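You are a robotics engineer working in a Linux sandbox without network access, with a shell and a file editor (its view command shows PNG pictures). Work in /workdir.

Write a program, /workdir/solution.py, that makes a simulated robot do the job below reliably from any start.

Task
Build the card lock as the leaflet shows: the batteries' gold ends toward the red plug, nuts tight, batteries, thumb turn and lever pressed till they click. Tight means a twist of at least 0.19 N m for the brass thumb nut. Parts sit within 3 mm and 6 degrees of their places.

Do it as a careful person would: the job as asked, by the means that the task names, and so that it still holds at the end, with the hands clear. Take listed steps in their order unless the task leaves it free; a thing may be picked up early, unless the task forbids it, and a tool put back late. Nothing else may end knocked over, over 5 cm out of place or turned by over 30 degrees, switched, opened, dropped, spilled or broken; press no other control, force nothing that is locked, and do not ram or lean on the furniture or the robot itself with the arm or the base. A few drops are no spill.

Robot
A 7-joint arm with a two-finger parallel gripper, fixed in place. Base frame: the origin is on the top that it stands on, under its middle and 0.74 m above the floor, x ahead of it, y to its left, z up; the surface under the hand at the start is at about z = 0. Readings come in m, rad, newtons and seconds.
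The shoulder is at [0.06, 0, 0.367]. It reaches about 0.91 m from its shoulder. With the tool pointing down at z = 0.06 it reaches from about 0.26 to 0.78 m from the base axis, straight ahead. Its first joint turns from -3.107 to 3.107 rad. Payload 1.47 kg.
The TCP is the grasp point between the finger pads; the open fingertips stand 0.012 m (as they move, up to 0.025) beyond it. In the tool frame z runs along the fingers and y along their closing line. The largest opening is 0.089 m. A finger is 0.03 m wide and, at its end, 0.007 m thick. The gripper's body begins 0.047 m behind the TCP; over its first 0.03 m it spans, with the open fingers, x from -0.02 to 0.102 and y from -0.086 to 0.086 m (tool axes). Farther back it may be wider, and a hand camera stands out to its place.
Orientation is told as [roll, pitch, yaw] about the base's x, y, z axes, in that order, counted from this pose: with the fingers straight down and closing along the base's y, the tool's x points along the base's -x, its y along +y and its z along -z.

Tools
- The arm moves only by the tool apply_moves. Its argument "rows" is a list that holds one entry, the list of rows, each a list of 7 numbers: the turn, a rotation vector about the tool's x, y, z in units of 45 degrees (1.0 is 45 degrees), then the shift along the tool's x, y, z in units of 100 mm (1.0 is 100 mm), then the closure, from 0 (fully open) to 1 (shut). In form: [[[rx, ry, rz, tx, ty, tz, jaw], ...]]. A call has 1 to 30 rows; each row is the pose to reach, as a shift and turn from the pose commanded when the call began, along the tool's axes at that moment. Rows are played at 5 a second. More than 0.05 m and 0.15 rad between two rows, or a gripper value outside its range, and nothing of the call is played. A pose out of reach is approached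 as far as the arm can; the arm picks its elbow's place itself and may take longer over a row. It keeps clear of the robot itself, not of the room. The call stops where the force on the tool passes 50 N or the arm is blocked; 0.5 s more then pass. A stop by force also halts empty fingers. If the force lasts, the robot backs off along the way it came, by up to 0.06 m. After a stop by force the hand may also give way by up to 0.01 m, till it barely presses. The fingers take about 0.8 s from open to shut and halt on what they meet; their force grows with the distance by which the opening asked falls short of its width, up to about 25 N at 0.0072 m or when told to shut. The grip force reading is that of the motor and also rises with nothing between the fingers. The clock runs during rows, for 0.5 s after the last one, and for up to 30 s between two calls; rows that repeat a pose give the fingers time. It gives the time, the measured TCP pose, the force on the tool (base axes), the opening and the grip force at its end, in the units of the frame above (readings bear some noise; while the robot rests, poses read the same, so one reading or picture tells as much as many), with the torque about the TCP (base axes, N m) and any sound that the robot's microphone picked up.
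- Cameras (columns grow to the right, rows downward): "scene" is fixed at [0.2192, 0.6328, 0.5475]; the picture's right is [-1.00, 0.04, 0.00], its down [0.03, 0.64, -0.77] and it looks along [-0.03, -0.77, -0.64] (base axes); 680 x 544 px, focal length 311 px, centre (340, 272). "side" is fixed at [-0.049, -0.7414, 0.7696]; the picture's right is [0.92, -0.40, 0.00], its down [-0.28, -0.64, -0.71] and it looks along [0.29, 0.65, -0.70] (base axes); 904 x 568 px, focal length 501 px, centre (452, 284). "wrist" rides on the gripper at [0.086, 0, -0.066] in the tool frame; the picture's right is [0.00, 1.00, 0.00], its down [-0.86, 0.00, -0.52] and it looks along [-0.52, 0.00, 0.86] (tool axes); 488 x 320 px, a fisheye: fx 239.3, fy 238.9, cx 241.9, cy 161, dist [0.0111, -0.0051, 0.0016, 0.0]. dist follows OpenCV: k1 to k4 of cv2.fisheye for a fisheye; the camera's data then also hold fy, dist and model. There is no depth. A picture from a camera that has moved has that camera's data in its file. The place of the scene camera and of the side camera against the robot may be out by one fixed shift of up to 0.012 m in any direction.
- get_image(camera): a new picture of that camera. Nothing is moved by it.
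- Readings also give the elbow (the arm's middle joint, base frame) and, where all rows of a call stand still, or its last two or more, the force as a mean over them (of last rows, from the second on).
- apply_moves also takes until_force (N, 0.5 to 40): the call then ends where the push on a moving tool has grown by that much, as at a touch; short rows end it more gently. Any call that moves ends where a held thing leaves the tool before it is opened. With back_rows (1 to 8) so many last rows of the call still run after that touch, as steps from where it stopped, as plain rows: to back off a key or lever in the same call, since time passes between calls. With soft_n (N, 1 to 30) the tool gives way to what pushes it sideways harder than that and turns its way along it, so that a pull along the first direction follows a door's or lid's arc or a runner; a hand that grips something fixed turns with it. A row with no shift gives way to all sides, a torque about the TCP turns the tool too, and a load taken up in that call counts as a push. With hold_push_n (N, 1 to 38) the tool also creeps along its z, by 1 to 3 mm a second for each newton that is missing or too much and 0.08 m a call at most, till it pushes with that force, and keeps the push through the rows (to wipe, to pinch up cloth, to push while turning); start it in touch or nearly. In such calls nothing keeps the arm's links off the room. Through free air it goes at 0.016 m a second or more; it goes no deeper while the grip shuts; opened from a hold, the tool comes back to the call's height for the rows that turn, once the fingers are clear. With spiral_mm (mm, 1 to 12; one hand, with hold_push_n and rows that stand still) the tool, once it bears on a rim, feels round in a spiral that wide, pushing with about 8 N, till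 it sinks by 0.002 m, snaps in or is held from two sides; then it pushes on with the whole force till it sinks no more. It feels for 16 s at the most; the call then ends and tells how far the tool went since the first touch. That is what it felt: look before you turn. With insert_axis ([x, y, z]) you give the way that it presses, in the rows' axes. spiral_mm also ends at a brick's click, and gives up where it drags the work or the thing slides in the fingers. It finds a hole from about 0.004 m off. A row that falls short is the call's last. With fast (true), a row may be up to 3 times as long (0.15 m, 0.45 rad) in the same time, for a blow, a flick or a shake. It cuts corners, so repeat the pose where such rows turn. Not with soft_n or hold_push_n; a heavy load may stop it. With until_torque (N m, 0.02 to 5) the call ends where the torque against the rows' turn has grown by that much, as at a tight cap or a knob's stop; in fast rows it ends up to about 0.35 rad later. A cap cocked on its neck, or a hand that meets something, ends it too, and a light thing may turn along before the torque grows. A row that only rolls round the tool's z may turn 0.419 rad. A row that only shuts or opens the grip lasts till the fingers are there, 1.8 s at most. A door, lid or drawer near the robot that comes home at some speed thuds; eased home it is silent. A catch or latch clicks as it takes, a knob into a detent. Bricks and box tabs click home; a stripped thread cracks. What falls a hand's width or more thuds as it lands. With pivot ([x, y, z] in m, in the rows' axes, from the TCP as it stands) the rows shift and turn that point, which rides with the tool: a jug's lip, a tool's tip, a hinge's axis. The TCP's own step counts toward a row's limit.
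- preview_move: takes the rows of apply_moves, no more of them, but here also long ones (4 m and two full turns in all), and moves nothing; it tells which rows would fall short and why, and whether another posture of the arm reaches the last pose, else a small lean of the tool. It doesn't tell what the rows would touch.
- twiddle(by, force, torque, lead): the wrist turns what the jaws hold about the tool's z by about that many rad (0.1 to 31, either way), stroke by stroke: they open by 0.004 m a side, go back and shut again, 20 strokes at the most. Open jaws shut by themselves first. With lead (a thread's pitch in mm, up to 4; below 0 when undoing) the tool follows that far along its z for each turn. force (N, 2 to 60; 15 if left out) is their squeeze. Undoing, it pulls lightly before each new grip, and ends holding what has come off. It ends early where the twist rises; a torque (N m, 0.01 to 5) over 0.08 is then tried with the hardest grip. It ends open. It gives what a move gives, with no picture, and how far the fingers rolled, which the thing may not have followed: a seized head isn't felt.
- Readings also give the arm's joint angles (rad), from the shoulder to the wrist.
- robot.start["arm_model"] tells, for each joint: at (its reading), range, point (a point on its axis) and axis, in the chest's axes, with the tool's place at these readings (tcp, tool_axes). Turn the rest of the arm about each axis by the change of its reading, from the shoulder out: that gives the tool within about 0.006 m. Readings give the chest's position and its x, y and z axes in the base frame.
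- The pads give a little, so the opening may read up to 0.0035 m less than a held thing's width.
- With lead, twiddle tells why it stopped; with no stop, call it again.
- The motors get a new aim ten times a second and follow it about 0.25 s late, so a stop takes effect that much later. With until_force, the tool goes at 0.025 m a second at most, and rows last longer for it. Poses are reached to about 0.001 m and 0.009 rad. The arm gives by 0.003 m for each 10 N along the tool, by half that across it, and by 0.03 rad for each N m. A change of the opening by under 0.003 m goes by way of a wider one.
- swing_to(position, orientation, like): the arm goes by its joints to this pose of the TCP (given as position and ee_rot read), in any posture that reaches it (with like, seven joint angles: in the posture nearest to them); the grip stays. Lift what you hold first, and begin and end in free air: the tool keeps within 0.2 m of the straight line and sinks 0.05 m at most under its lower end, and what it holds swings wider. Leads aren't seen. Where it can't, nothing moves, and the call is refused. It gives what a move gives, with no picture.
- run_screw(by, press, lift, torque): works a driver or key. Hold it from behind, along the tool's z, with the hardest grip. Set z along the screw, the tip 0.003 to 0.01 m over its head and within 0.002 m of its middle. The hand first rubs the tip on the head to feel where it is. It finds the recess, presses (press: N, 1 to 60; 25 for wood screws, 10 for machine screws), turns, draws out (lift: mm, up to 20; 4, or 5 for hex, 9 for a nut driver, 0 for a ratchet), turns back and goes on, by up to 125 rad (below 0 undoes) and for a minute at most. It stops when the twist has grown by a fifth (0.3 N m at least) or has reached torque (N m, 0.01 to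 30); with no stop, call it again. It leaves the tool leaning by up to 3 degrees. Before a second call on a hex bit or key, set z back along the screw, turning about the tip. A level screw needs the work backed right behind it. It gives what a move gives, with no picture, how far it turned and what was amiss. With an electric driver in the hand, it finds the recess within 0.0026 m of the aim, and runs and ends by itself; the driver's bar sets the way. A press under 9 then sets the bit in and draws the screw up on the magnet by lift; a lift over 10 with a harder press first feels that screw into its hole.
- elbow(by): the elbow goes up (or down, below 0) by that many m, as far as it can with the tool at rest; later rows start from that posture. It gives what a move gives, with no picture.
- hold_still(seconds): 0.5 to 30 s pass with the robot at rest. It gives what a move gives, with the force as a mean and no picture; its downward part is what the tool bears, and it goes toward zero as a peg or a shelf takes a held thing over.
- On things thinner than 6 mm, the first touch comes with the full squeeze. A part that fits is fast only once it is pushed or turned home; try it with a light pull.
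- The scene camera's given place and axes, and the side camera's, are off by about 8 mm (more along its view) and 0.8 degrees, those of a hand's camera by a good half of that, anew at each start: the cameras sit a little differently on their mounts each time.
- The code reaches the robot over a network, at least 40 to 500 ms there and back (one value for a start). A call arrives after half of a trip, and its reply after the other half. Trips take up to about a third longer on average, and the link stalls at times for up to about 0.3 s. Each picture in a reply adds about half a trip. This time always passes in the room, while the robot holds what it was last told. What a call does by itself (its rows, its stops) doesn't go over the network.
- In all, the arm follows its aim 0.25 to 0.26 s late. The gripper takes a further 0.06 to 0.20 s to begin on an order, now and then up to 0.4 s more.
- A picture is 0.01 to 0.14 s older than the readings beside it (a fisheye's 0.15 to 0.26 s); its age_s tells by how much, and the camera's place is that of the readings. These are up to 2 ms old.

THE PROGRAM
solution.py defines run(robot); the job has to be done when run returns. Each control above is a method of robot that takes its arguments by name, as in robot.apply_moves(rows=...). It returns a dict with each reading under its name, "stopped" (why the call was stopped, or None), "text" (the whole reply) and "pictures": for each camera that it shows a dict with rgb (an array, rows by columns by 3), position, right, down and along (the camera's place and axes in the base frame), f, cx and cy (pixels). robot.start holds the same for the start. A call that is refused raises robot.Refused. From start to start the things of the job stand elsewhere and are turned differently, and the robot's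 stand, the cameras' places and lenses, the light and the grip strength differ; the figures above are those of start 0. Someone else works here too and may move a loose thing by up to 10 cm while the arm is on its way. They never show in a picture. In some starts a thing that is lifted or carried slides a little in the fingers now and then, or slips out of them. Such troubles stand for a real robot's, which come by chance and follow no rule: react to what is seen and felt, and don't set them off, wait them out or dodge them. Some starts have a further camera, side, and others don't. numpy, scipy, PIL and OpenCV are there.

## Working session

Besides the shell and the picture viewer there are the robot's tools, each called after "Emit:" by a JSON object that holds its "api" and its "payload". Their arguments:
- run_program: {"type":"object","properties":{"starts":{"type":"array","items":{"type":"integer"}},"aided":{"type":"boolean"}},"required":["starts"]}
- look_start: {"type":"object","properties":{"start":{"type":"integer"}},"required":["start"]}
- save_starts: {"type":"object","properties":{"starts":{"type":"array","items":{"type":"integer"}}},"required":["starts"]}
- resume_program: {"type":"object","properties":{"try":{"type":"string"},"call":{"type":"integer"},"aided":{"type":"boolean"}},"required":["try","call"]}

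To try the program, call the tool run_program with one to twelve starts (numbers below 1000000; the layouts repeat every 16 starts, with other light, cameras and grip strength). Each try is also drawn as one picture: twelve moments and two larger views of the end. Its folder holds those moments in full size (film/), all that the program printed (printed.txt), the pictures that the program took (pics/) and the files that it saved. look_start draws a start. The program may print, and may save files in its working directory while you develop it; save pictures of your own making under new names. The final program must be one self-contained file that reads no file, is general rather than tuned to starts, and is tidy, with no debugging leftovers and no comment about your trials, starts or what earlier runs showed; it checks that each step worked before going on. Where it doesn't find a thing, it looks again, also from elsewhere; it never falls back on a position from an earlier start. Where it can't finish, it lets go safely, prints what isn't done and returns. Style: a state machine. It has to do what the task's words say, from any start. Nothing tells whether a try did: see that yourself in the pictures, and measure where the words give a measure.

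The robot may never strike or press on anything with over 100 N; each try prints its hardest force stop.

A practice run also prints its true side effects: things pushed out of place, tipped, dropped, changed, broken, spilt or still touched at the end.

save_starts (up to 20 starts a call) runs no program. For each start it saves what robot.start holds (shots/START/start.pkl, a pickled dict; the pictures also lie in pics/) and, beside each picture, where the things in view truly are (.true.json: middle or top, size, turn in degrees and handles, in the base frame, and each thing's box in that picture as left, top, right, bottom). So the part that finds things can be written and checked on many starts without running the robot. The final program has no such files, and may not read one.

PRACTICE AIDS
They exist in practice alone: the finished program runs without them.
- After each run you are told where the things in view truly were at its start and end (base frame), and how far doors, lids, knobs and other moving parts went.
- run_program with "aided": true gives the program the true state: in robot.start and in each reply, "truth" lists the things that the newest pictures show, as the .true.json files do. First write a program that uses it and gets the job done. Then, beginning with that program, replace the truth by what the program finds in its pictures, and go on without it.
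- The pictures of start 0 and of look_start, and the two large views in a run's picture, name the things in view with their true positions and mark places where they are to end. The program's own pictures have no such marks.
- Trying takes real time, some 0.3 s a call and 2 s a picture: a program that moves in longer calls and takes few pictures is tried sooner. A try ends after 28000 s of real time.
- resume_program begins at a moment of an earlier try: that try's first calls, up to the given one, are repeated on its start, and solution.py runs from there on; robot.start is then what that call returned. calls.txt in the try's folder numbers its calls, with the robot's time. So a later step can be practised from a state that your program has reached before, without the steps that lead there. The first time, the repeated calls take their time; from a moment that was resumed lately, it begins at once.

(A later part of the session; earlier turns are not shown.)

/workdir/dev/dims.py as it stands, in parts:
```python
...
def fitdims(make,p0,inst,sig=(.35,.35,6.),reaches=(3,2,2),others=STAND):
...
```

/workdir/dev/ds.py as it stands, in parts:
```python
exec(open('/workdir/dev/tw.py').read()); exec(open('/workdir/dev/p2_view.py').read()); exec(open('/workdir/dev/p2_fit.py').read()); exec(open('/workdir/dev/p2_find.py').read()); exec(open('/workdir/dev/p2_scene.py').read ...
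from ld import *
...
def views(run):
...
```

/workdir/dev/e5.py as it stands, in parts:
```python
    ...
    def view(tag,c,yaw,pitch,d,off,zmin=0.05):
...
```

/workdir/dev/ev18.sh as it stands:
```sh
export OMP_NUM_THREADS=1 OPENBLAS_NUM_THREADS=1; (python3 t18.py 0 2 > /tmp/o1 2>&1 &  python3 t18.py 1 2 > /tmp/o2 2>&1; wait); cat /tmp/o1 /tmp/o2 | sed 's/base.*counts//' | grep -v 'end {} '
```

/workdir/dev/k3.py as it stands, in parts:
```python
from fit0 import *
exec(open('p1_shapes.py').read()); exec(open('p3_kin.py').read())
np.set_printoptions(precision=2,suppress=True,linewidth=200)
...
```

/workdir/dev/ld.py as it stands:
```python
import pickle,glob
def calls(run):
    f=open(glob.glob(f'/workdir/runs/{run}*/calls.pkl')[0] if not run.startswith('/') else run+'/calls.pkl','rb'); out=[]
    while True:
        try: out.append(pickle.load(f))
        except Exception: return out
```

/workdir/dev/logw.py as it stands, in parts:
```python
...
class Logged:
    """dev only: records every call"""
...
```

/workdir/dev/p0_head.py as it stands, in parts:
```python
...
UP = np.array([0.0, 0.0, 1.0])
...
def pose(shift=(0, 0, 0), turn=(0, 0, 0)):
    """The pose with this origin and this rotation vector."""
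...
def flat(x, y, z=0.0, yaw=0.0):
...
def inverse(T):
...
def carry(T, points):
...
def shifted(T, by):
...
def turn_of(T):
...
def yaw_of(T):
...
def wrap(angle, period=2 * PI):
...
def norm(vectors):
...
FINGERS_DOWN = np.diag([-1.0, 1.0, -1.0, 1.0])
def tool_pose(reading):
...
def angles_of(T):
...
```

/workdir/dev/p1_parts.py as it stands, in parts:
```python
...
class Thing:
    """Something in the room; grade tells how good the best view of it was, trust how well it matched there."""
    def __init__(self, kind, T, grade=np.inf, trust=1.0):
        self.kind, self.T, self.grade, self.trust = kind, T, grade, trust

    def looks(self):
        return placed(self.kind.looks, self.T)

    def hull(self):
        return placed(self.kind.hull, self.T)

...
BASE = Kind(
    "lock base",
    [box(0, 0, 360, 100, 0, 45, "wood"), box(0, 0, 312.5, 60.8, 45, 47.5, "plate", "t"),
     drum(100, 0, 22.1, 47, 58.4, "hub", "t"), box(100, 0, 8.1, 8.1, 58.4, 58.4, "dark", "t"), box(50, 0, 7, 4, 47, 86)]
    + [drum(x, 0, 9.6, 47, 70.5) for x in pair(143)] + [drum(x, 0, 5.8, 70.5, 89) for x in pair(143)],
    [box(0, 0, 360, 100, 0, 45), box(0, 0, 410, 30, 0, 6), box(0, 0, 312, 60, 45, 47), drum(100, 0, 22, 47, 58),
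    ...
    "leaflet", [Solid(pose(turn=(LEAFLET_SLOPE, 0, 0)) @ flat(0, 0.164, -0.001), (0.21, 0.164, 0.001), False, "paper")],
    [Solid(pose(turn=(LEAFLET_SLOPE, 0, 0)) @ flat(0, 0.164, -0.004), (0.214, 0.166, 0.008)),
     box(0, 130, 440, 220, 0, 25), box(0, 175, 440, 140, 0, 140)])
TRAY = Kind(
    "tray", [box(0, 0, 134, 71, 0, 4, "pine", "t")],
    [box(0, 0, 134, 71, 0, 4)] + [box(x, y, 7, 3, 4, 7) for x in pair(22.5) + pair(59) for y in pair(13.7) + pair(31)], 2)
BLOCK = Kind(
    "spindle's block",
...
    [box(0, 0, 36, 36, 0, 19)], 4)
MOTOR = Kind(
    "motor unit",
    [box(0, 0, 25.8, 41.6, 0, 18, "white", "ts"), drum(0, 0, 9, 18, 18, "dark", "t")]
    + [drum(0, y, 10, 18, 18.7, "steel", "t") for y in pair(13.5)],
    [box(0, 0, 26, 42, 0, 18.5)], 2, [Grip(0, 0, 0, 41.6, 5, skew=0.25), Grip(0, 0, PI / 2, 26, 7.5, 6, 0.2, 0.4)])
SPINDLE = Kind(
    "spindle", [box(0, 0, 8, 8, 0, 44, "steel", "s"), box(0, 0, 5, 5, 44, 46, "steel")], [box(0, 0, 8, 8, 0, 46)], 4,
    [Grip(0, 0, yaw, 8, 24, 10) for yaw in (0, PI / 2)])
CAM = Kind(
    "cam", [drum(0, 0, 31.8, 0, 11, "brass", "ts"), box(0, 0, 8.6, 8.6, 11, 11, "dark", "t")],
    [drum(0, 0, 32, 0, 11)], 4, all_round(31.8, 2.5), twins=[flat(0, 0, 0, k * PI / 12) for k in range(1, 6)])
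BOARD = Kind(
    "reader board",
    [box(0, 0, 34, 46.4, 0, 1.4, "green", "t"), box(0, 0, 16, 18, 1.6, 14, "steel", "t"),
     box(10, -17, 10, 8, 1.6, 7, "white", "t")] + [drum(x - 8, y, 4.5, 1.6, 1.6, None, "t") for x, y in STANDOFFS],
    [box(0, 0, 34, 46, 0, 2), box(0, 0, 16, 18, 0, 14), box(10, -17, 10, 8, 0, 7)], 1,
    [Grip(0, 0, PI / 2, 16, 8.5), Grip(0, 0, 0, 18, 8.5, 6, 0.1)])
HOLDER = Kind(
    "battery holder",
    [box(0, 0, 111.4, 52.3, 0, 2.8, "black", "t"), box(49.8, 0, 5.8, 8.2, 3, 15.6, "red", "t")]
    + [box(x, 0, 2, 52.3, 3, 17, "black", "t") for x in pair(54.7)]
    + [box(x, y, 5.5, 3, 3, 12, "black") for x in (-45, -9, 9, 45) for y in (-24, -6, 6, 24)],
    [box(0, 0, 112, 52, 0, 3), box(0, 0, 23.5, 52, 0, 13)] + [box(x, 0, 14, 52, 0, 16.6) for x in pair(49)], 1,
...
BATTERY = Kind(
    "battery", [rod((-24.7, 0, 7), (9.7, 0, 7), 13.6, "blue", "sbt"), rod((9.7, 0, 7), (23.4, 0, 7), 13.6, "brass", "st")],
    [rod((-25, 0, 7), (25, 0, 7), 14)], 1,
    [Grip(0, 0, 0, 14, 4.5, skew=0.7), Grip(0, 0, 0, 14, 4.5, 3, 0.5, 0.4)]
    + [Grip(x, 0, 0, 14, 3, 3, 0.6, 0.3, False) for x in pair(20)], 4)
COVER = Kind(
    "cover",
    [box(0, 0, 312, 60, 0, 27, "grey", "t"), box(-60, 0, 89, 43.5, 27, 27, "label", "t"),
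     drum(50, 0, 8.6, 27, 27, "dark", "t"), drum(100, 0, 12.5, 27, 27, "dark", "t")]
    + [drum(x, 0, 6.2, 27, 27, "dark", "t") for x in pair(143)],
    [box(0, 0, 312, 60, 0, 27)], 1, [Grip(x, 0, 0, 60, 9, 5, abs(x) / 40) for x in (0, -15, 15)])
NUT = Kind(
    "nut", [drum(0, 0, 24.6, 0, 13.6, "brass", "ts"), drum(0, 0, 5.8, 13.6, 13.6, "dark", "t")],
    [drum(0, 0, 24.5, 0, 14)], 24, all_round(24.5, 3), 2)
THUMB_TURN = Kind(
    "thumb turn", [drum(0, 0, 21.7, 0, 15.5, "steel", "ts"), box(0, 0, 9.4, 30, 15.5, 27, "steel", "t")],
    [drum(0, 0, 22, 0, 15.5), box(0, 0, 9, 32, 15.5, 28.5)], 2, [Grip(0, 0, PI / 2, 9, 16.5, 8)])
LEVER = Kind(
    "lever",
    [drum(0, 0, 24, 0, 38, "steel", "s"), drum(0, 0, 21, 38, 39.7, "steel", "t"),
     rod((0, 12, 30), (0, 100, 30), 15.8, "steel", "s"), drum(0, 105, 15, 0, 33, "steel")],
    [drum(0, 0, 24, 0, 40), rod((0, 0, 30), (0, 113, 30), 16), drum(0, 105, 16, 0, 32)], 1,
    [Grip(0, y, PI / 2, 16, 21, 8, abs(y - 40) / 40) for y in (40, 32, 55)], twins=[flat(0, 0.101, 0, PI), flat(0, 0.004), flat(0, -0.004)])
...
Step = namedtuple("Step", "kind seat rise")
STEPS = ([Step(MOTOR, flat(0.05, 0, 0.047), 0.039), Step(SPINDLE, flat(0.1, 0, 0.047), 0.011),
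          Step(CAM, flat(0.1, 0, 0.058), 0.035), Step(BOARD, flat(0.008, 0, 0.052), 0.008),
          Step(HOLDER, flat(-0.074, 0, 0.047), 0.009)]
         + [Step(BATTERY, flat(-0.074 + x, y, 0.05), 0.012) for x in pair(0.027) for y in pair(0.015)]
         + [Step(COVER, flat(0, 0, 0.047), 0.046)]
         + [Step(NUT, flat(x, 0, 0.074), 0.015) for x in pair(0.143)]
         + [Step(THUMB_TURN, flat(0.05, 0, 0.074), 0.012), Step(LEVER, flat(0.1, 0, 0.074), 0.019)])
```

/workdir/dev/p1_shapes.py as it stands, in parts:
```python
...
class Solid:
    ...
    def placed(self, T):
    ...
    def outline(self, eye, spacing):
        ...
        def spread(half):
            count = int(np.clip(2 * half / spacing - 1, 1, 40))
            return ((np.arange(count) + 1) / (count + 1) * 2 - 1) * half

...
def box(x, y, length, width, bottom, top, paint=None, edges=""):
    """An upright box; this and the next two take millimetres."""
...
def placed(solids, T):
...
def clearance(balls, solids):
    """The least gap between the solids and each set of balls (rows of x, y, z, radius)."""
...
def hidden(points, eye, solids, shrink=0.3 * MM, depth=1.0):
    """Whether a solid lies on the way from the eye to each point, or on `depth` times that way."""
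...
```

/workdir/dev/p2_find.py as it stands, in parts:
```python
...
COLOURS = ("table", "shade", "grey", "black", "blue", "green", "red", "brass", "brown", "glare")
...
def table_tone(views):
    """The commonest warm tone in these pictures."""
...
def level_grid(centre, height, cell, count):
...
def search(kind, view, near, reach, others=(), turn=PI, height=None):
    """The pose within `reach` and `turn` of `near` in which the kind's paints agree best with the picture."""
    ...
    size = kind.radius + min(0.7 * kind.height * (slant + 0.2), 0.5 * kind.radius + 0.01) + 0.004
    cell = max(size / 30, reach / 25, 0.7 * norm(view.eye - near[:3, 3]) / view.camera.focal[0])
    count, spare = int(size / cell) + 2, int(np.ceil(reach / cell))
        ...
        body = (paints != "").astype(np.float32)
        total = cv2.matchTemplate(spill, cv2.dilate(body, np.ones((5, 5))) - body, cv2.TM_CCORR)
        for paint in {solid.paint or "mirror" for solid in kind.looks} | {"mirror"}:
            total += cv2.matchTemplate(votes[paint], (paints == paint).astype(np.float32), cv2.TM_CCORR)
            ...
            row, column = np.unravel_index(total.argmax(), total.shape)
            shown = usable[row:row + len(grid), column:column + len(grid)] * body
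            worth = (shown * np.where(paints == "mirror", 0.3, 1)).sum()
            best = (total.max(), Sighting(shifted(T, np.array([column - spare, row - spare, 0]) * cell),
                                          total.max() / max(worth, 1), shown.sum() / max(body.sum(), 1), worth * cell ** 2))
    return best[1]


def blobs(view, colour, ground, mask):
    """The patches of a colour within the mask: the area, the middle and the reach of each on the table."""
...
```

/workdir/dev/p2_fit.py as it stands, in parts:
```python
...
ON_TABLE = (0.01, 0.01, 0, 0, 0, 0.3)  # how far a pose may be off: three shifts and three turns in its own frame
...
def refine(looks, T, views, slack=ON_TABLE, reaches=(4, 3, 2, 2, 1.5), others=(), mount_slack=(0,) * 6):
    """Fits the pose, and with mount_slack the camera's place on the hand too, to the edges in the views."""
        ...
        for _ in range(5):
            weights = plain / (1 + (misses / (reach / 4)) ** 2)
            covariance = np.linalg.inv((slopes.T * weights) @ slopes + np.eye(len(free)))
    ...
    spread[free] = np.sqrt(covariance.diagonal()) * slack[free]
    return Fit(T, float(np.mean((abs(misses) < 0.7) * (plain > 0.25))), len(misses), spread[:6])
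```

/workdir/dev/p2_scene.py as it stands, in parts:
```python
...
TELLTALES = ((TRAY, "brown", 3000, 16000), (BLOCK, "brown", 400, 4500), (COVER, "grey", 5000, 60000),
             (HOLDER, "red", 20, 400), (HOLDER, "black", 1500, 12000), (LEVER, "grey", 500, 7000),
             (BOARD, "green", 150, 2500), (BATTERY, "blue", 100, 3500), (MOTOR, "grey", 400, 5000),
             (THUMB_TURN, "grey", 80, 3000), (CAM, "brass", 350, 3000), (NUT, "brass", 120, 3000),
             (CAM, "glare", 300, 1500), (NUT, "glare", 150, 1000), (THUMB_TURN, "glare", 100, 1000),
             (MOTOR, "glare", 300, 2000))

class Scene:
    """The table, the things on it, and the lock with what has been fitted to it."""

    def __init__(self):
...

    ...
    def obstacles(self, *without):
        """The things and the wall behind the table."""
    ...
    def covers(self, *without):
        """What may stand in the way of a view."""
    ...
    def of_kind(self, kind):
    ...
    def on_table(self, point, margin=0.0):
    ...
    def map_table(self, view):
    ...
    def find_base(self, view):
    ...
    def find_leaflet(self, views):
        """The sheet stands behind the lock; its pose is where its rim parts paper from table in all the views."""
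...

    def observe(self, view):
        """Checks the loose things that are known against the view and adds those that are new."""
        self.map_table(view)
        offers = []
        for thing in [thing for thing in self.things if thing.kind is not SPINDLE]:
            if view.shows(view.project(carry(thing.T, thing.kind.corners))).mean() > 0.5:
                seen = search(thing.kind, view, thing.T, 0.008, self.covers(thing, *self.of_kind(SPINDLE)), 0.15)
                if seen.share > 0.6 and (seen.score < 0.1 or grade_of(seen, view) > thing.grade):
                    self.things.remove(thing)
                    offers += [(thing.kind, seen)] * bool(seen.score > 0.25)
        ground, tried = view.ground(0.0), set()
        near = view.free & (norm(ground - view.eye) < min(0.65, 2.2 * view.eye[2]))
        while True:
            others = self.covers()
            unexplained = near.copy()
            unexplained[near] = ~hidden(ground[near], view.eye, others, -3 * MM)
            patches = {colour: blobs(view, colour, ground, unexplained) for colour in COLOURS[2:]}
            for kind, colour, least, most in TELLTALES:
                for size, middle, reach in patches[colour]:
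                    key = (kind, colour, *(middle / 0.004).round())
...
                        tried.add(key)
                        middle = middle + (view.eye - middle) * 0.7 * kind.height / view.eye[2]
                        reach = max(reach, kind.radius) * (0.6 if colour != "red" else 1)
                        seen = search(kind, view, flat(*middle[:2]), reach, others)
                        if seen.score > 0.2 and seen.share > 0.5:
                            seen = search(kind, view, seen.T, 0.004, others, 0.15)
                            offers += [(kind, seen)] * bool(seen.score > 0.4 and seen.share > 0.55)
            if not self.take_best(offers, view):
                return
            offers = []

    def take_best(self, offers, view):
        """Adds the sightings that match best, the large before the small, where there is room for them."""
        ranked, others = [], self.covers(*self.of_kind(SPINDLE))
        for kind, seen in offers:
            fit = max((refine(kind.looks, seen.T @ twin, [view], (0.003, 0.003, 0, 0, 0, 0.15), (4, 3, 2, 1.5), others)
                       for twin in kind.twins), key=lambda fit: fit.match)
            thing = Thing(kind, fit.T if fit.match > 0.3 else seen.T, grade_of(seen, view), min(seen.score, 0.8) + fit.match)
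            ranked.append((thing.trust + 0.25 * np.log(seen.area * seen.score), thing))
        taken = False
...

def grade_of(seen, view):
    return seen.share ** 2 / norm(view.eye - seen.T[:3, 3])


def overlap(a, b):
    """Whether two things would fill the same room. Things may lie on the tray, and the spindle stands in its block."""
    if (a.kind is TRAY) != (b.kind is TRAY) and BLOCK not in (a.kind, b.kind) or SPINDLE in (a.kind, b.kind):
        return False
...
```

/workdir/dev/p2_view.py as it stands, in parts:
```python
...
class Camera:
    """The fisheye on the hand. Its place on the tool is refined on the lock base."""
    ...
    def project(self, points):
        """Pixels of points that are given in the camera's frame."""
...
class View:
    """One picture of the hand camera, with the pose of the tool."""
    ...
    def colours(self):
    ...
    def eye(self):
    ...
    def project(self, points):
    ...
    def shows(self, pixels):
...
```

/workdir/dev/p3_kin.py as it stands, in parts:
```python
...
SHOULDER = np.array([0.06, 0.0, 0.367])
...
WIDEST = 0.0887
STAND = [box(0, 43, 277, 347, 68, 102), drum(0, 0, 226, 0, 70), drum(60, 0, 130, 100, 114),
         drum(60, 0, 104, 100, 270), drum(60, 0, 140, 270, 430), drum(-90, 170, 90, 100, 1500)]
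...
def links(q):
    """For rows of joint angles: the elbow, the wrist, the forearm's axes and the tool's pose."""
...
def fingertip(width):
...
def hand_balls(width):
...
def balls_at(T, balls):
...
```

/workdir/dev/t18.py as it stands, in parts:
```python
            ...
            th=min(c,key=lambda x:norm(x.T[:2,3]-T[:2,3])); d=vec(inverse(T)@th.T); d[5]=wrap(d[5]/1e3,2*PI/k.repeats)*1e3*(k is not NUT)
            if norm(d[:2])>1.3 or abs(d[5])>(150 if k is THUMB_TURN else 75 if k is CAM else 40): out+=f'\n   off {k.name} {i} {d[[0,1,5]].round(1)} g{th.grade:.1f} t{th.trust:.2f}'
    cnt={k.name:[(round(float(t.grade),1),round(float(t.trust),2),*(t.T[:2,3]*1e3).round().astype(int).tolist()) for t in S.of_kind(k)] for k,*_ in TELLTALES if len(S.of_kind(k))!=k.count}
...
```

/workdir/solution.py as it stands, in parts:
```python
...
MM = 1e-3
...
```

```bash
cd /workdir/dev && python3 - <<'E'
def R(a,b):
    global s
    assert a in s,a
    s=s.replace(a,b)
s=open('p2_find.py').read()
R('''        total = cv2.matchTemplate(spill, cv2.dilate(body, np.ones((5, 5))) - body, cv2.TM_CCORR)
''','''        wider = cv2.dilate(body, np.ones((5, 5)))
        total = cv2.matchTemplate(spill, wider - body, cv2.TM_CCORR)
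''')
R('''            shown = usable[row:row + len(grid), column:column + len(grid)] * body
            worth = (shown * np.where(paints == "mirror", 0.3, 1)).sum()
''','''            shown = usable[row:row + len(grid), column:column + len(grid)] * wider
            worth = (shown * body * np.where(paints == "mirror", 0.3, 1)).sum()
''')
R("shown.sum() / max(body.sum(), 1)","shown.sum() / max(wider.sum(), 1)")
R("cell = max(size / 30, reach / 25,","cell = max(size / (30 if turn > 1 else 70), reach / 25,")
open('p2_find.py','w').write(s)
s=open('p1_parts.py').read()
R("(0.214, 0.166, 0.008)","(0.222, 0.167, 0.008)")
open('p1_parts.py','w').write(s)
s=open('p2_scene.py').read()
a=s.index("    def observe"); b=s.index("def grade_of")
s=s[:a]+'''    def observe(self, view):
        """Checks the loose things that are known against the view, and adds those that are new."""
        self.map_table(view)
        offers, tried = self.recheck(view), set()
        while self.take_best(offers + self.discover(view, tried)):
            offers = []

    def recheck(self, view):
        """Forgets what is gone and updates what shows better than before; returns the things that are now in doubt."""
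        doubtful = []
        for thing in list(self.things):
            if view.shows(view.project(carry(thing.T, thing.kind.corners))).mean() > 0.4:
                others = self.covers(thing)
                seen = search(thing.kind, view, thing.T, 0.008, others, 0.15)
                if seen.share > 0.5 and seen.score < 0.1:
                    self.things.remove(thing)
                elif seen.share > 0.5 and grade_of(seen, view) > thing.grade:
                    fresh = self.examine(thing.kind, seen, view, others, thing.T)
                    if fresh.trust > min(SURE, thing.trust) - 0.25:
                        thing.T, thing.grade, thing.trust = fresh.T, fresh.grade, fresh.trust
                        thing.area = fresh.area
                    if fresh.trust < SURE:
                        self.things.remove(thing)
                        doubtful += [thing] * bool(seen.score > 0.3)
        return doubtful

    def discover(self, view, tried):
        """Tries each kind on the patches of its colour that nothing explains."""
        ground, others, found = view.ground(0.0), self.covers(), []
        mask = view.free & (norm(ground - view.eye) < min(0.62, 2.2 * view.eye[2]))
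        mask[mask] = ~hidden(ground[mask], view.eye, others, -3 * MM)
        for tray in self.of_kind(TRAY):
            mask[mask] = ~(hidden(ground[mask], view.eye, tray.hull(), -3 * MM) & (view.colours[mask][:, BROWN] > 0.5))
        patches = {colour: blobs(view, colour, ground, mask) for colour in COLOURS[2:]}
        for kind, colour, least, most in TELLTALES:
            for size, middle, reach in patches[colour]:
                key = (kind, colour, *(middle / 0.004).round())
                if least < size / MM ** 2 < most and key not in tried and self.on_table(middle, 0.01):
                    tried.add(key)
                    middle = middle + (view.eye - middle) * 0.7 * kind.height / view.eye[2]
                    seen = search(kind, view, flat(*middle[:2]), max(0.6 * reach, kind.radius), others)
                    if seen.score > 0.2 and seen.share > 0.5:
                        seen = search(kind, view, seen.T, 0.005, others, 0.15)
                        if seen.score > 0.4 and seen.share > 0.6:
                            found.append(self.examine(kind, seen, view, others))
        return found

    @staticmethod
    def examine(kind, seen, view, others, *guesses):
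        fit = max((refine(kind.looks, T, [view], (0.003, 0.003, 0, 0, 0, 0.15), (4, 3, 2, 1.5), others)
                   for T in [seen.T @ twin for twin in kind.twins] + list(guesses)), key=lambda fit: fit.match)
        thing = Thing(kind, fit.T if fit.match > 0.3 else seen.T, grade_of(seen, view), min(seen.score, 0.8) + fit.match)
        thing.area = seen.area * seen.score
        return thing

    def take_best(self, offers):
        """Adds the things that match best, the large before the small, where there is room for them."""
        count, known = 0, list(self.things)
        for thing in sorted(offers, key=lambda thing: -thing.trust - 0.25 * np.log(thing.area)):
            clashes = [other for other in self.things if overlap(thing, other)]
            if thing.trust > 0.95 and all(other in known and other.area < 0.5 * thing.area for other in clashes):
                self.things = [other for other in self.things if other not in clashes] + [thing]
                count += 1
        return count


'''+s[b:]
R('''

class Scene:''','''SURE = 1.4  # the trust at which a thing's kind is beyond doubt
BROWN = COLOURS.index("brown")


class Scene:''')
R(" or SPINDLE in (a.kind, b.kind):",":")
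R("Things may lie on the tray, and the spindle stands in its block.","Things may lie on the tray.")
open('p2_scene.py','w').write(s)
s=open('p1_parts.py').read()
R("[box(0, 0, 36, 36, 0, 19)], 4)","[box(0, 0, 36, 36, 0, 19), box(0, 0, 8, 8, 0, 50)], 4)")
R('''[box(0, 0, 35.7, 35.7, 0, 18, "pine", "ts")],''','''[box(0, 0, 35.7, 35.7, 0, 18, "pine", "ts"), box(0, 0, 8, 8, 18, 50)],''')
open('p1_parts.py','w').write(s)
E
bash ev18.sh
```

```text
start48  {} 
start57  {'thumb turn': 2} 
   end {'thumb turn': [(6.3, 1.46, 412, -511), (2.2, 1.26, 208, 156)]} 22s
start49  {'thumb turn': 2}
   off battery 20 [-1.9 -0.3  3.1] g5.5 t1.62 
   end {'thumb turn': [(5.4, 1.56, 235, -603), (2.1, 1.13, 350, -494)]} 19s
start52  {} 
start54  {} 
start56  {}
   off battery holder 23 [   -0.4    -0.  -3141.3] g5.7 t1.40 
start59  {'nut': 1}
   off nut 16 [1.3 0.5 0. ] g5.7 t1.38
   off battery 23 [ -1.8  -0.1 -11.2] g5.5 t1.47 
   end {'motor unit': [(5.6, 1.63, 385, -243), (1.9, 1.07, 442, -6)]} 22s
start61  {}
   off lever 15 [0.5 1.7 1.5] g5.5 t1.47
   off cam 18 [  0.1  -0.5 153.7] g5.6 t1.72 
start50  {'lever': 2, 'battery': 3}
   off battery holder 21 [  1.3   1.7 -10.7] g1.6 t1.46 
   end {'lever': [(4.8, 1.76, 420, -561), (1.3, 1.32, 210, 98)]} 24s
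start62  {}
   off cam 17 [ -0.1   0.  122.9] g5.6 t1.70 
start51  {'motor unit': 2}
   off lever 15 [  2.1   0.8 -18.8] g1.8 t1.50 
   end {'motor unit': [(5.4, 1.76, 374, -617), (2.1, 1.07, 339, -412)]} 21s
start53  {} 
start55  {} 
start58  {}
   off battery 22 [-1.5 -0.  -8.6] g5.3 t1.48 
start60  {'thumb turn': 3}
   none cam 13 
   end {'thumb turn': [(5.7, 1.54, 37, -443), (1.6, 0.99, 51, -543)]} 19s
start63  {'motor unit': 2}
   off lever 17 [-0.2 -1.8 -3.5] g2.5 t1.65 
   end {'motor unit': [(5.7, 1.76, 167, -527), (2.4, 1.22, 509, -399)]} 19s
```

```bash
cd /workdir/dev && python3 - <<'E'
def R(a,b):
    global s
    assert a in s,a
    s=s.replace(a,b)
s=open('p2_fit.py').read()
R("weights = plain / (1 + (misses / (reach / 4)) ** 2)","weights = plain / (1 + (misses / (reach / 4)) ** 2) / (reach / 4) ** 2")
R("float(np.mean((abs(misses) < 0.7) * (plain > 0.25)))","float(np.mean(np.minimum(plain * 2.5, 1) / (1 + (misses / 0.75) ** 4)))")
open('p2_fit.py','w').write(s)
s=open('p1_shapes.py').read()
R("count = int(np.clip(2 * half / spacing - 1, 1, 40))","count = int(np.clip(2 * half / spacing, 1, 40))")
open('p1_shapes.py','w').write(s)
s=open('p2_scene.py').read()
R('''                    fresh = self.examine(thing.kind, seen, view, others, thing.T)
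''','''                    turned = search(thing.kind, view, thing.T @ flat(0, 0, 0, PI), 0.008, others, 0.15)
                    if thing.kind.repeats == 1 and turned.score > seen.score:
                        seen, thing.T = turned, turned.T
                    fresh = self.examine(thing.kind, seen, view, others, thing.T)
''')
open('p2_scene.py','w').write(s)
s=open('t18.py').read()
R("75 if k is CAM","45 if k is CAM")
open('t18.py','w').write(s)
E
bash ev18.sh | grep -v '  {} $'
```

```text
start57  {'thumb turn': 2} 
   end {'thumb turn': [(6.3, 1.48, 412, -511), (2.2, 1.34, 208, 156)]} 24s
start49  {'thumb turn': 2}
   off battery 20 [-1.8 -0.3  3.2] g5.5 t1.60 
   end {'thumb turn': [(5.4, 1.6, 235, -603), (2.1, 1.15, 354, -496)]} 22s
start59  {'nut': 1}
   off nut 16 [1.3 0.6 0. ] g5.7 t1.42
   off battery 23 [ -1.9  -0.1 -12.6] g5.5 t1.50 
   end {'motor unit': [(5.6, 1.64, 385, -243), (1.9, 1.14, 443, -10)], 'thumb turn': [(5.3, 1.53, 345, -100), (1.3, 1.17, 451, 50)]} 25s
start61  {}
   off lever 15 [0.5 1.7 1.8] g5.5 t1.46
   off cam 18 [ 0.1 -0.5 89.8] g5.6 t1.73 
start50  {'lever': 2, 'battery': 3}
   off battery holder 21 [ 0.4  1.2 -4.5] g5.7 t1.40 
start62  {}
   off cam 17 [-0.1  0.  73.7] g5.6 t1.69 
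start51  {'motor unit': 2, 'thumb turn': 2} 
   end {'motor unit': [(5.4, 1.74, 374, -617), (2.1, 1.07, 340, -412)], 'thumb turn': [(5.1, 1.4, 272, -601), (2.1, 1.0, 238, 51)]} 23s
start53  {}
   off cam 16 [ -0.4  -0.  -48.2] g5.8 t1.73 
start58  {}
   off battery 22 [-1.5 -0.  -8.7] g5.3 t1.50 
start60  {'thumb turn': 4}
   none cam 13 
   end {'thumb turn': [(5.6, 1.52, 37, -443), (1.6, 1.07, 49, -539), (2.2, 1.01, 373, 12)]} 23s
start63  {'thumb turn': 2} 
   end {'thumb turn': [(5.4, 1.52, 290, -382), (2.2, 1.21, 206, 172)]} 22s
```

```bash
cd /workdir/dev
python3 - <<'E'
from ld import *
C=calls('011_start56')
for n in ('apply_moves','swing_to'):
    r=[c for c in C if c[0]==n][-1][2]; print(n,{k:(v if k not in('pictures','truth','text') else len(v or [])) for k,v in r.items()})
print([c[2]['text'] for c in C if c[0]=='apply_moves' and any('reach' in k for k in c[2])][:1])
E
cat > p4_arm.py <<'E'


# ---------------------------------------------------------------- driving the arm

class Setback(Exception):
    """A move or a check didn't work out."""


class Arm:
    """The robot's controls in terms of poses. `aim` is the pose commanded, `at` the pose measured."""

    def __init__(self, robot):
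        self.robot, self.jaw, self.heard = robot, 0.0, ""
        self.note(robot.start)
        self.aim = self.at.copy()

    def note(self, reply):
        self.at, self.q = tool_pose(reply), np.array(reply["joint angles"])
        self.width, self.force = reply["grip_width"], np.array(reply["ft_force"])
        self.stopped, self.text = reply["stopped"], reply["text"]
        self.fell_short = any("out of reach" in name for name in reply)
        self.heard += " ".join(str(value) for name, value in reply.items() if "sound" in name or "heard" in name)

    def call(self, control, **arguments):
        try:
            self.note(getattr(self.robot, control)(**arguments))
        except self.robot.Refused as refusal:
            raise Setback(f"{control} was refused: {refusal}") from None

    def move(self, T, step=0.015, rest=1, **options):
        """Goes straight to the pose; tells whether it got there without a stop."""
        way = inverse(self.aim) @ T
        turn, shift = turn_of(way), way[:3, 3]
        count = max(1, int(np.ceil(max(norm(shift) / step, norm(turn) / 0.1))))
        done = min(count, 30 - rest)
        rows = [[*(turn * k / count / (PI / 4)).tolist(), *(shift * k / count / 0.1).tolist(), self.jaw]
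                for k in range(1, done + 1)]
        self.call("apply_moves", rows=[rows + rows[-1:] * rest], **options)
        if self.stopped or self.fell_short or "hold_push_n" in options:
            self.aim = self.at.copy()
            if self.fell_short:
                raise Setback("a pose was out of reach")
            return not self.stopped
        self.aim = self.aim @ pose(shift * done / count, turn * done / count)
        return done == count or self.move(T, step, rest, **options)

    def must_move(self, T, **options):
        if not self.move(T, **options):
            raise Setback(f"the hand was stopped: {self.stopped}")

    def corrected(self, T, gain=0.8):
        """The pose to command for T, given how far the hand now lies off its aim."""
        off = inverse(self.at) @ self.aim
        return T @ pose(gain * off[:3, 3].clip(-0.003, 0.003), gain * turn_of(off).clip(-0.02, 0.02))

    def swing(self, goal):
        """Goes straight through joint space, in pieces short enough to leave the robot no choice of way."""
        start = self.q
        count = int(abs(goal - start)[:6].max() / 1.2) + 1
        for q in (start + (goal - start) * k / count for k in range(1, count + 1)):
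            T = links(q[None])[3][0]
            self.call("swing_to", position=T[:3, 3].tolist(), orientation=angles_of(T).tolist(), like=q.tolist())
            self.aim = self.at.copy() if self.stopped else T
            if self.stopped:
                raise Setback(f"the arm was stopped: {self.stopped}")

    def open_to(self, width):
        self.jaw = float(np.clip(1 - width / WIDEST, 0, 1))
        self.move(self.aim, rest=1)

    def picture(self):
        return self.robot.get_image(camera="wrist")["pictures"]["wrist"]["rgb"]
E
```

```text
apply_moves {'stopped': None, 'text': 433, 'time': 127.8, 'position': [0.1104, 0.2628, 0.126], 'ee_rot': [-0.002, 0.0, 2.916], 'ft_force': [-0.5, -0.4, -0.2], 'wrist_torque': [-0.01, -0.03, 0.0], 'grip_width': 0.0194, 'grip_force': 0.2, 'joint angles': [1.063, -0.201, 0.377, 2.962, 0.204, 0.372, 1.47], 'elbow': [0.0396, -0.003, 0.6634], "joints allow a turn about the tool's z of": [1.92, -5.411], 'chest position': [-0.0001, -0.0001, 0.3671], 'chest axes': [[1.0, 0.0, 0.0], [0.0, 1.0, 0.0], [0.0, 0.0, 1.0]], 'truth': 14, 'pictures': 0}
swing_to {'stopped': None, 'text': 375, 'time': 122.7, 'position': [0.1102, 0.2621, 0.0885], 'ee_rot': [-0.002, 0.002, 2.916], 'ft_force': [-0.7, 0.5, 0.6], 'wrist_torque': [-0.01, 0.0, 0.01], 'grip_width': 0.0262, 'grip_force': 0.1, 'joint angles': [1.045, 0.012, 0.33, 2.958, -0.028, 0.171, 1.628], 'elbow': [0.0697, 0.0535, 0.6594], 'chest position': [-0.0001, -0.0001, 0.3671], 'chest axes': [[1.0, 0.0, 0.0], [0.0, 1.0, 0.0], [0.0, 0.0, 1.0]], 'truth': 14, 'pictures': 0}
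["time: 126.1\nposition: [0.1113, 0.2626, 0.0705]\nee_rot: [0.0, 0.0, 2.914]\nft_force: [0.2, 0.4, 0.0]\nwrist_torque: [0.01, 0.02, 0.03]\ngrip_width: 0.0194\ngrip_force: 0.1\njoint angles: [1.096, 0.12, 0.202, 2.937, -0.272, 0.089, 1.794]\nelbow: [0.0913, 0.0819, 0.6511]\nout of reach, approached as far as the arm can: row 3 (row 3: the arm would meet the robot's body; short by 0.01 m and 0.0 rad)\njoints allow a turn about the tool's z of: [2.269, -5.585]\nchest position: [-0.0001, -0.0001, 0.3671]\nchest axes: [[1.0, 0.0, 0.0], [0.0, 1.0, 0.0], [0.0, 0.0, 1.0]]"]
```

```bash
cd /workdir/dev && cat > p5_job.py <<'E'


# ---------------------------------------------------------------- the job

TABLE_TOP = box(0, 0, 4000, 4000, -100, 0)
HOVER = 0.012


class Job:
    """The state machine. Each state is a method that returns the next one."""

    def __init__(self, robot):
        self.arm, self.camera, self.scene = Arm(robot), Camera(robot.start), Scene()
        self.rng, self.todo, self.views = np.random.default_rng(0), list(STEPS), []
        self.part = self.grasp = self.held = self.target = None
        self.unseen, self.setbacks = None, 0

    def run(self):
        state = self.find_lock
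        while state:
            try:
                state = state()
            except Setback as setback:
                print("setback:", setback)
                return

    # ------------------------------------------------------------ getting about and looking

    def balls(self):
        hand = hand_balls(self.arm.width)
        return hand if self.held is None else np.vstack([hand, part_balls(self.part.kind, inverse(self.held))])

    def travel(self, goal):
        way = route(self.arm.q, goal, self.balls(), self.scene.obstacles() + [TABLE_TOP])
        if way is None:
            raise Setback("no clear way")
        for q in way:
            self.arm.swing(q)

    def view(self):
        return View(self.camera, self.arm.picture(), self.arm.at, self.arm.width)

    def look_at(self, point, distance, yaws=None, leans=(0.3, 0.1, 0.5, -0.1, -0.4, 0.8)):
        """A view with the point near its middle, or None if there is no such place for the hand."""
        solids, balls, best = self.scene.obstacles() + [TABLE_TOP], self.balls(), (np.inf, None)
        ahead = carry(self.camera.mount, np.array([0, -0.13, 0.99]) * distance)
        yaws = azimuth_of(point) + PI + np.arange(-3, 5) * PI / 4 if yaws is None else yaws
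        for (rank, lean), yaw in itertools.product(enumerate(leans), yaws):
            T = flat(0, 0, 0, yaw) @ pose(turn=(0, lean, 0)) @ FINGERS_DOWN
            T = shifted(T, point - T[:3, :3] @ ahead)
            screens = [solid for solid in self.scene.covers() if solid.distance(point) > 0.015]
            if (0.2 * rank < best[0] and clearance(balls_at(T, balls), solids) > 0.025
                    and not hidden(point[None], (T @ self.camera.mount)[:3, 3], screens, -0.008)[0]):
                q, cost = best_posture(T, balls, solids, None, 0.012)
                if q is not None and cost + 0.2 * rank + 0.1 * norm(q - self.arm.q) < best[0]:
                    best = (cost + 0.2 * rank + 0.1 * norm(q - self.arm.q), q)
        if best[1] is None:
            return None
        self.travel(best[1])
        return self.view()

    def observe(self, view):
        self.scene.observe(view)
        spots = self.unseen
        self.unseen = spots[~(view.shows(view.project(spots)) & ~hidden(spots, view.eye, self.scene.covers(), 0.003)
                              & (norm(spots - view.eye) < min(0.48, 1.45 * view.eye[2])))]

    # ------------------------------------------------------------ states: getting to know the room

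    def find_lock(self):
        arm, scene = self.arm, self.scene
        arm.open_to(WIDEST)
        arm.must_move(shifted(arm.aim, UP * max(0, 0.32 - arm.aim[2, 3])), step=0.04, rest=0)
        for azimuth, radius in ((-0.6, 0.3), (0.6, 0.3), (0, 0.3), (-1.3, 0.35), (1.3, 0.35), (-0.5, 0.45), (0.5, 0.45)):
            view = self.look_at(carry(flat(*SHOULDER[:2], 0, azimuth), (radius, 0, 0)), 0.42, [azimuth + PI], [0.2])
            self.views += [view] * (view is not None)
            if len(self.views) > 1:
                self.camera.table_tone = table_tone(self.views)
                for view in self.views:
                    scene.map_table(view)
                    scene.find_base(view)
                if scene.base:
                    scene.find_leaflet(self.views)
                    return self.calibrate
        raise Setback("the lock base wasn't found")

    def calibrate(self):
        """Looks at the base from several sides, and fits its pose and the camera's place on the hand together."""
        scene, camera = self.scene, self.camera
        for x, yaw in ((0.08, 0), (0.08, PI / 2), (0.08, PI), (-0.08, PI), (-0.08, PI / 2), (-0.08, 0)):
            yaws = yaw_of(scene.facing) + yaw + np.array([0, 0.4, -0.4])
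            view = self.look_at(carry(scene.facing, (x, 0, 0.047)), 0.19, yaws, [0])
            self.views += [view] * (view is not None)
        given, best = camera.mount, None
        for offset in sorted(itertools.product(np.arange(-2, 3) * 0.007, repeat=2), key=norm):
            camera.mount = given @ flat(*offset)
            fit = refine(BASE.looks, scene.base.T, self.views, ON_TABLE, (12, 10, 8, 6, 4, 3, 2, 2, 1.5), STAND,
                         (0.006,) * 3 + (0.012,) * 3)
            if best is None or fit.match > best[0].match:
                best = (fit, camera.mount)
            if fit.match > 0.85:
                break
        fit, camera.mount = best
        if fit.match < 0.6:
            raise Setback("the lock base doesn't match its pictures")
        scene.base.T, scene.table = fit.T, scene.table[:0]
        scene.find_leaflet(self.views)
        self.unseen = spots_in_reach()
        for view in self.views:
            scene.map_table(view)
        for view in self.views:
            self.observe(view)
        return self.survey

    def survey(self):
        """Looks where it hasn't yet, and closely at what is in doubt, until every part still needed is known."""
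        scene = self.scene
        needed = [step.kind if step.kind is not SPINDLE else BLOCK for step in self.todo]
        missing = [kind for kind in needed if sum(thing.is_sure for thing in scene.of_kind(kind)) < needed.count(kind)]
        if not missing:
            return self.choose
        doubtful = [thing for kind in missing for thing in scene.of_kind(kind) if not thing.is_sure and thing.visits < 2]
        spots = self.unseen[[scene.on_table(spot) for spot in self.unseen]]
        if doubtful:
            doubtful[0].visits += 1
            point, distance = doubtful[0].T[:3, 3] + 0.01 * UP, 0.27 - 0.04 * doubtful[0].visits
        elif len(spots):
            weights = np.exp(-norm(spots - scene.base.T[:3, 3]) / 0.4)
            point, distance = spots[((norm(spots[:, None] - spots) < 0.17) @ weights).argmax()], 0.34
            self.unseen = self.unseen[norm(self.unseen - point) > 0.035]
        else:
            raise Setback(f"no {missing[0].name} was found")
        view = self.look_at(point, distance)
        if view:
            self.observe(view)
        return self.survey

    # ------------------------------------------------------------ states: fetching a part

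    def choose(self):
        """Picks the part and the grasp for the next step."""
        if not self.todo:
            return None
        step, scene = self.todo[0], self.scene
        plans = []
        for thing in [thing for thing in scene.of_kind(BLOCK if step.kind is SPINDLE else step.kind) if thing.is_sure]:
            plans += [(cost, thing, *rest) for cost, *rest in self.plans_for(step, thing)]
        if not plans:
            raise Setback(f"no grasp for the {step.kind.name}")
        _, self.source, self.grasp, entry, self.target = min(plans, key=lambda plan: plan[0])
        self.arm.jaw = float(1 - self.grasp.opening / WIDEST)
        self.travel(entry)
        return self.approach

    def part_at(self, thing):
        if thing.kind is BLOCK:
            return Thing(SPINDLE, thing.T @ flat(0, 0, 0.004))
        lifted = any(solid.distance(thing.T[:3, 3]) < 0 for tray in self.scene.of_kind(TRAY) for solid in tray.hull()[:1])
        return Thing(thing.kind, flat(*thing.T[:2, 3], 0.004 * lifted, yaw_of(thing.T)))

    def seat_for(self, step, grasp):
        """The cheapest of the step's seats for a part held like this: its cost, its pose and the posture above it."""
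        around = [thing for thing in self.scene.fitted if step.kind is BATTERY and thing.kind in (HOLDER, BATTERY)]
        solids, best = self.scene.obstacles(*around), (np.inf, None, None)
        for seat in seats_of(step, self.scene.base.T):
            T = seat @ grasp.hold
            q, cost = way_in(T, shifted(T, UP * (step.rise + HOVER)), grasp.width + 0.006, solids)
            best = (cost, seat, q) if cost < best[0] else best
        return best

    def plans_for(self, step, thing):
        part = self.part_at(thing)
        solids = self.scene.obstacles(thing) + placed(BLOCK.hull[:1], thing.T) * (thing.kind is BLOCK)
        for grasp in exact_grasps(step.kind):
            T = part.T @ grasp.hold
            entry, cost = way_in(T, backed_off(T), grasp.opening, solids)
            if entry is not None:
                seat_cost, seat, _ = self.seat_for(step, grasp)
                if seat is not None:
                    yield grasp.cost + cost + seat_cost + 0.05 * norm(entry - self.arm.q), grasp, entry, seat

    def approach(self):
        """Measures the part from close by, twice on the way down, and follows it if it has moved a little."""
        arm, scene, thing = self.arm, self.scene, self.source
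        arm.open_to(self.grasp.opening)
        for distance in (0.025, 0.0):
            planned = self.part_at(thing).T
            thing.grade = 0
            self.observe(self.view())
            if thing not in scene.things or norm((thing.T - planned)[:2, 3]) > 0.005:
                arm.must_move(backed_off(planned @ self.grasp.hold), rest=0)
                return self.survey
            thing.T = nearest_twin(thing.kind, thing.T, planned)
            self.part = self.part_at(thing)
            T = self.part.T @ self.grasp.hold
            if distance:
                arm.must_move(backed_off(T, distance + 0.02), rest=0)
                arm.must_move(backed_off(T, distance), step=0.01, until_force=6.0)
        arm.must_move(arm.corrected(backed_off(T, 0.004)), step=0.004, until_force=6.0)
        arm.move(arm.corrected(T), step=0.002, until_force=4.0)
        return self.take

    def take(self):
        arm, part, grasp = self.arm, self.part, self.grasp
        held = inverse(arm.at) @ part.T
        arm.open_to(0)
        if not -0.0045 < arm.width - grasp.width < 0.002:
            raise Setback(f"the fingers closed to {arm.width / MM:.0f} mm on the {part.kind.name}")
        self.held = centred(part.kind, held, grasp)
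        if self.source.kind is not BLOCK:
            self.scene.things.remove(self.source)
        arm.must_move(shifted(arm.aim, UP * 0.02), step=0.005, rest=0)
        arm.must_move(shifted(arm.aim, UP * 0.04))
        self.view()
        return self.bring

    # ------------------------------------------------------------ states: fitting a part

    def bring(self):
        step = self.todo[0]
        _, self.target, q = self.seat_for(step, self.grasp)
        self.travel(q)
        self.arm.move(self.arm.aim)
        self.view()
        return self.insert

    def height_left(self):
        return (self.arm.at @ self.held)[2, 3] - self.target[2, 3]

    def insert(self):
        arm, step = self.arm, self.todo[0]
        T = self.target @ inverse(self.held)
        arm.must_move(arm.corrected(shifted(T, UP * (step.rise + 0.006))), step=0.004)
        arm.must_move(arm.corrected(shifted(T, UP * (step.rise + 0.002))), step=0.002)
        arm.move(arm.corrected(shifted(T, -UP * 0.003)), step=0.0015, until_force=5.0)
        if self.height_left() > 0.002 and step.kind not in (BATTERY, NUT):
            arm.move(arm.aim, rest=5, hold_push_n=15.0, spiral_mm=3.0)
        self.view()
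        return self.release

    def release(self):
        arm, step = self.arm, self.todo[0]
        if step.kind is NUT:
            for _ in range(3):
                arm.call("twiddle", by=31.0, force=15.0, torque=0.25, lead=1.0)
                arm.aim = arm.at.copy()
                if "twist" in arm.text:
                    break
        arm.open_to(self.grasp.width + 0.008)
        self.held = None
        arm.must_move(shifted(arm.aim, UP * 0.05))
        self.view()
        if step.kind in (BATTERY, THUMB_TURN, LEVER):
            arm.open_to(0)
            top = self.target @ flat(0, 0, step.kind.height + fingertip(0), yaw_of(self.grasp.hold @ FINGERS_DOWN)) @ FINGERS_DOWN
            arm.must_move(shifted(top, UP * 0.03))
            arm.move(shifted(top, -UP * 0.012), step=0.0015, until_force=3.0)
            arm.move(shifted(top, -UP * 0.012), step=0.001, until_force=30.0)
            arm.must_move(shifted(top, UP * 0.05))
            arm.open_to(0.06)
            self.view()
        self.scene.fitted.append(Thing(step.kind, self.target))
        self.todo.pop(0)
        return self.survey


def run(robot):
    Job(robot).run()
E
python3 - <<'E'
def R(a,b):
    global s
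    assert a in s,a
    s=s.replace(a,b)
s=open('p3_plan.py').read()
s+='''

def nearest_twin(kind, T, near):
    """Of the poses that look just like T, the one closest to `near`."""
    period = 2 * PI / kind.repeats
    return T @ flat(0, 0, 0, wrap(yaw_of(T) - yaw_of(near), period) - (yaw_of(T) - yaw_of(near)))


def centred(kind, held, grasp):
    """A part's pose in the hand once the pads have pushed it to their middle and, if it has flats, squared it."""
    meant = inverse(grasp.hold)
    out = held.copy() if kind is CAM else pose(held[:3, 3], turn_of(meant))
    out[1, 3] = meant[1, 3]
    return out


def azimuth_of(point):
    return np.arctan2(point[1] - SHOULDER[1], point[0] - SHOULDER[0])


def spots_in_reach():
    """A grid of the places on the table where a part could be fetched."""
    spots = level_grid(SHOULDER, 0.005, 0.025, 32).reshape(-1, 3)
    return spots[(norm(spots - SHOULDER) < 0.88) & (spots[:, 0] > -0.2) & (STAND[1].distance(spots) > 0.005)]
'''
open('p3_plan.py','w').write(s)
s=open('p1_parts.py').read()
R('''        self.kind, self.T, self.grade, self.trust = kind, T, grade, trust
''','''        self.kind, self.T, self.grade, self.trust = kind, T, grade, trust
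        self.area, self.visits = 0.0, 0

    @property
    def is_sure(self):
        return self.trust > 1.3 and self.grade > 2.2
''')
R("flat(0.05, 0, 0.047), 0.039)","flat(0.05, 0, 0.0475), 0.039)")
R("flat(-0.074, 0, 0.047)","flat(-0.074, 0, 0.0475)")
R("Step(COVER, flat(0, 0, 0.047), 0.046)","Step(COVER, flat(0, 0, 0.0475), 0.046)")
R("0.074), 0.0","0.0745), 0.0")
open('p1_parts.py','w').write(s)
E
cat > dbg.py <<'E'


import os as _os
_NAMES={'square spindle':SPINDLE,'brass cam':CAM,'motor unit':MOTOR,'reader board':BOARD,'battery holder':HOLDER,'lock cover':COVER,'blue battery':BATTERY,'brass thumb nut':NUT,'thumb turn':THUMB_TURN,'lever handle':LEVER}
_log=open('log.txt','w')
def _say(*a): print(*a,file=_log,flush=True)
_STD={'stopped','text','time','position','ee_rot','ft_force','wrist_torque','grip_width','grip_force','joint angles','elbow',"joints allow a turn about the tool's z of",'chest position','chest axes','truth','pictures'}
def run(robot):
    robot=Logged(robot); job=Job(robot); note=job.arm.note; cur=['']
    def noted(reply):
        note(reply); a=job.arm; extra={k:v for k,v in reply.items() if k not in _STD}
        if cur[0] in _VERBOSE or a.stopped or extra:
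            s=f'    #{robot.n} t{reply["time"]:.0f} z{a.at[2,3]*1e3:.1f} F{a.force.round()} w{a.width*1e3:.1f}'
            if job.target is not None and job.held is not None:
                D=inverse(job.target)@a.at@job.held; s+=f' d{(D[:3,3]*1e3).round(1)} r{(turn_of(D)*1e3).round()}'
            _say(s,(a.stopped or '')[:150],extra or '')
    job.arm.note=noted
    def wrap_state(name):
        f=getattr(job,name)
        def g(*a,**k):
            cur[0]=name; kind=job.todo[0].kind.name if job.todo else ''; robot.tag=(name,kind,len(job.todo))
            _say(f'#{robot.n}',name,kind)
            _pickle.dump(('state',{},dict(mount=job.camera.mount,tone=job.camera.table_tone,base=job.scene.base and job.scene.base.T,held=job.held,target=job.target,part=job.part and job.part.T,grasp=job.grasp and tuple(job.grasp),things=[(t.kind.name,t.T,t.grade,t.trust) for t in job.scene.things]),robot.tag,0),robot.f)
            try: return f(*a,**k)
            except Setback as e: _say('  SETBACK',e); raise
        g.__name__=name; setattr(job,name,g)
    for name in _STATES: wrap_state(name)
    job.run()
_STATES='find_lock calibrate survey choose approach take bring insert release'.split()
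_VERBOSE=('insert','release')
E
cat > build.sh <<'E'
cd /workdir/dev
cat p0_head.py p1_shapes.py p1_parts.py p3_kin.py p2_view.py p2_fit.py p2_find.py p2_scene.py p3_plan.py p4_arm.py p5_job.py > /workdir/dev/final.py
if [ "$1" = final ]; then cp final.py ../solution.py; else cat final.py logw.py dbg.py > ../solution.py; fi
python3 -c "import ast;ast.parse(open('/workdir/solution.py').read())"
E
bash build.sh; python3 -m pyflakes final.py 2>&1 | head
```

```text
python3.13: No module named pyflakes
```

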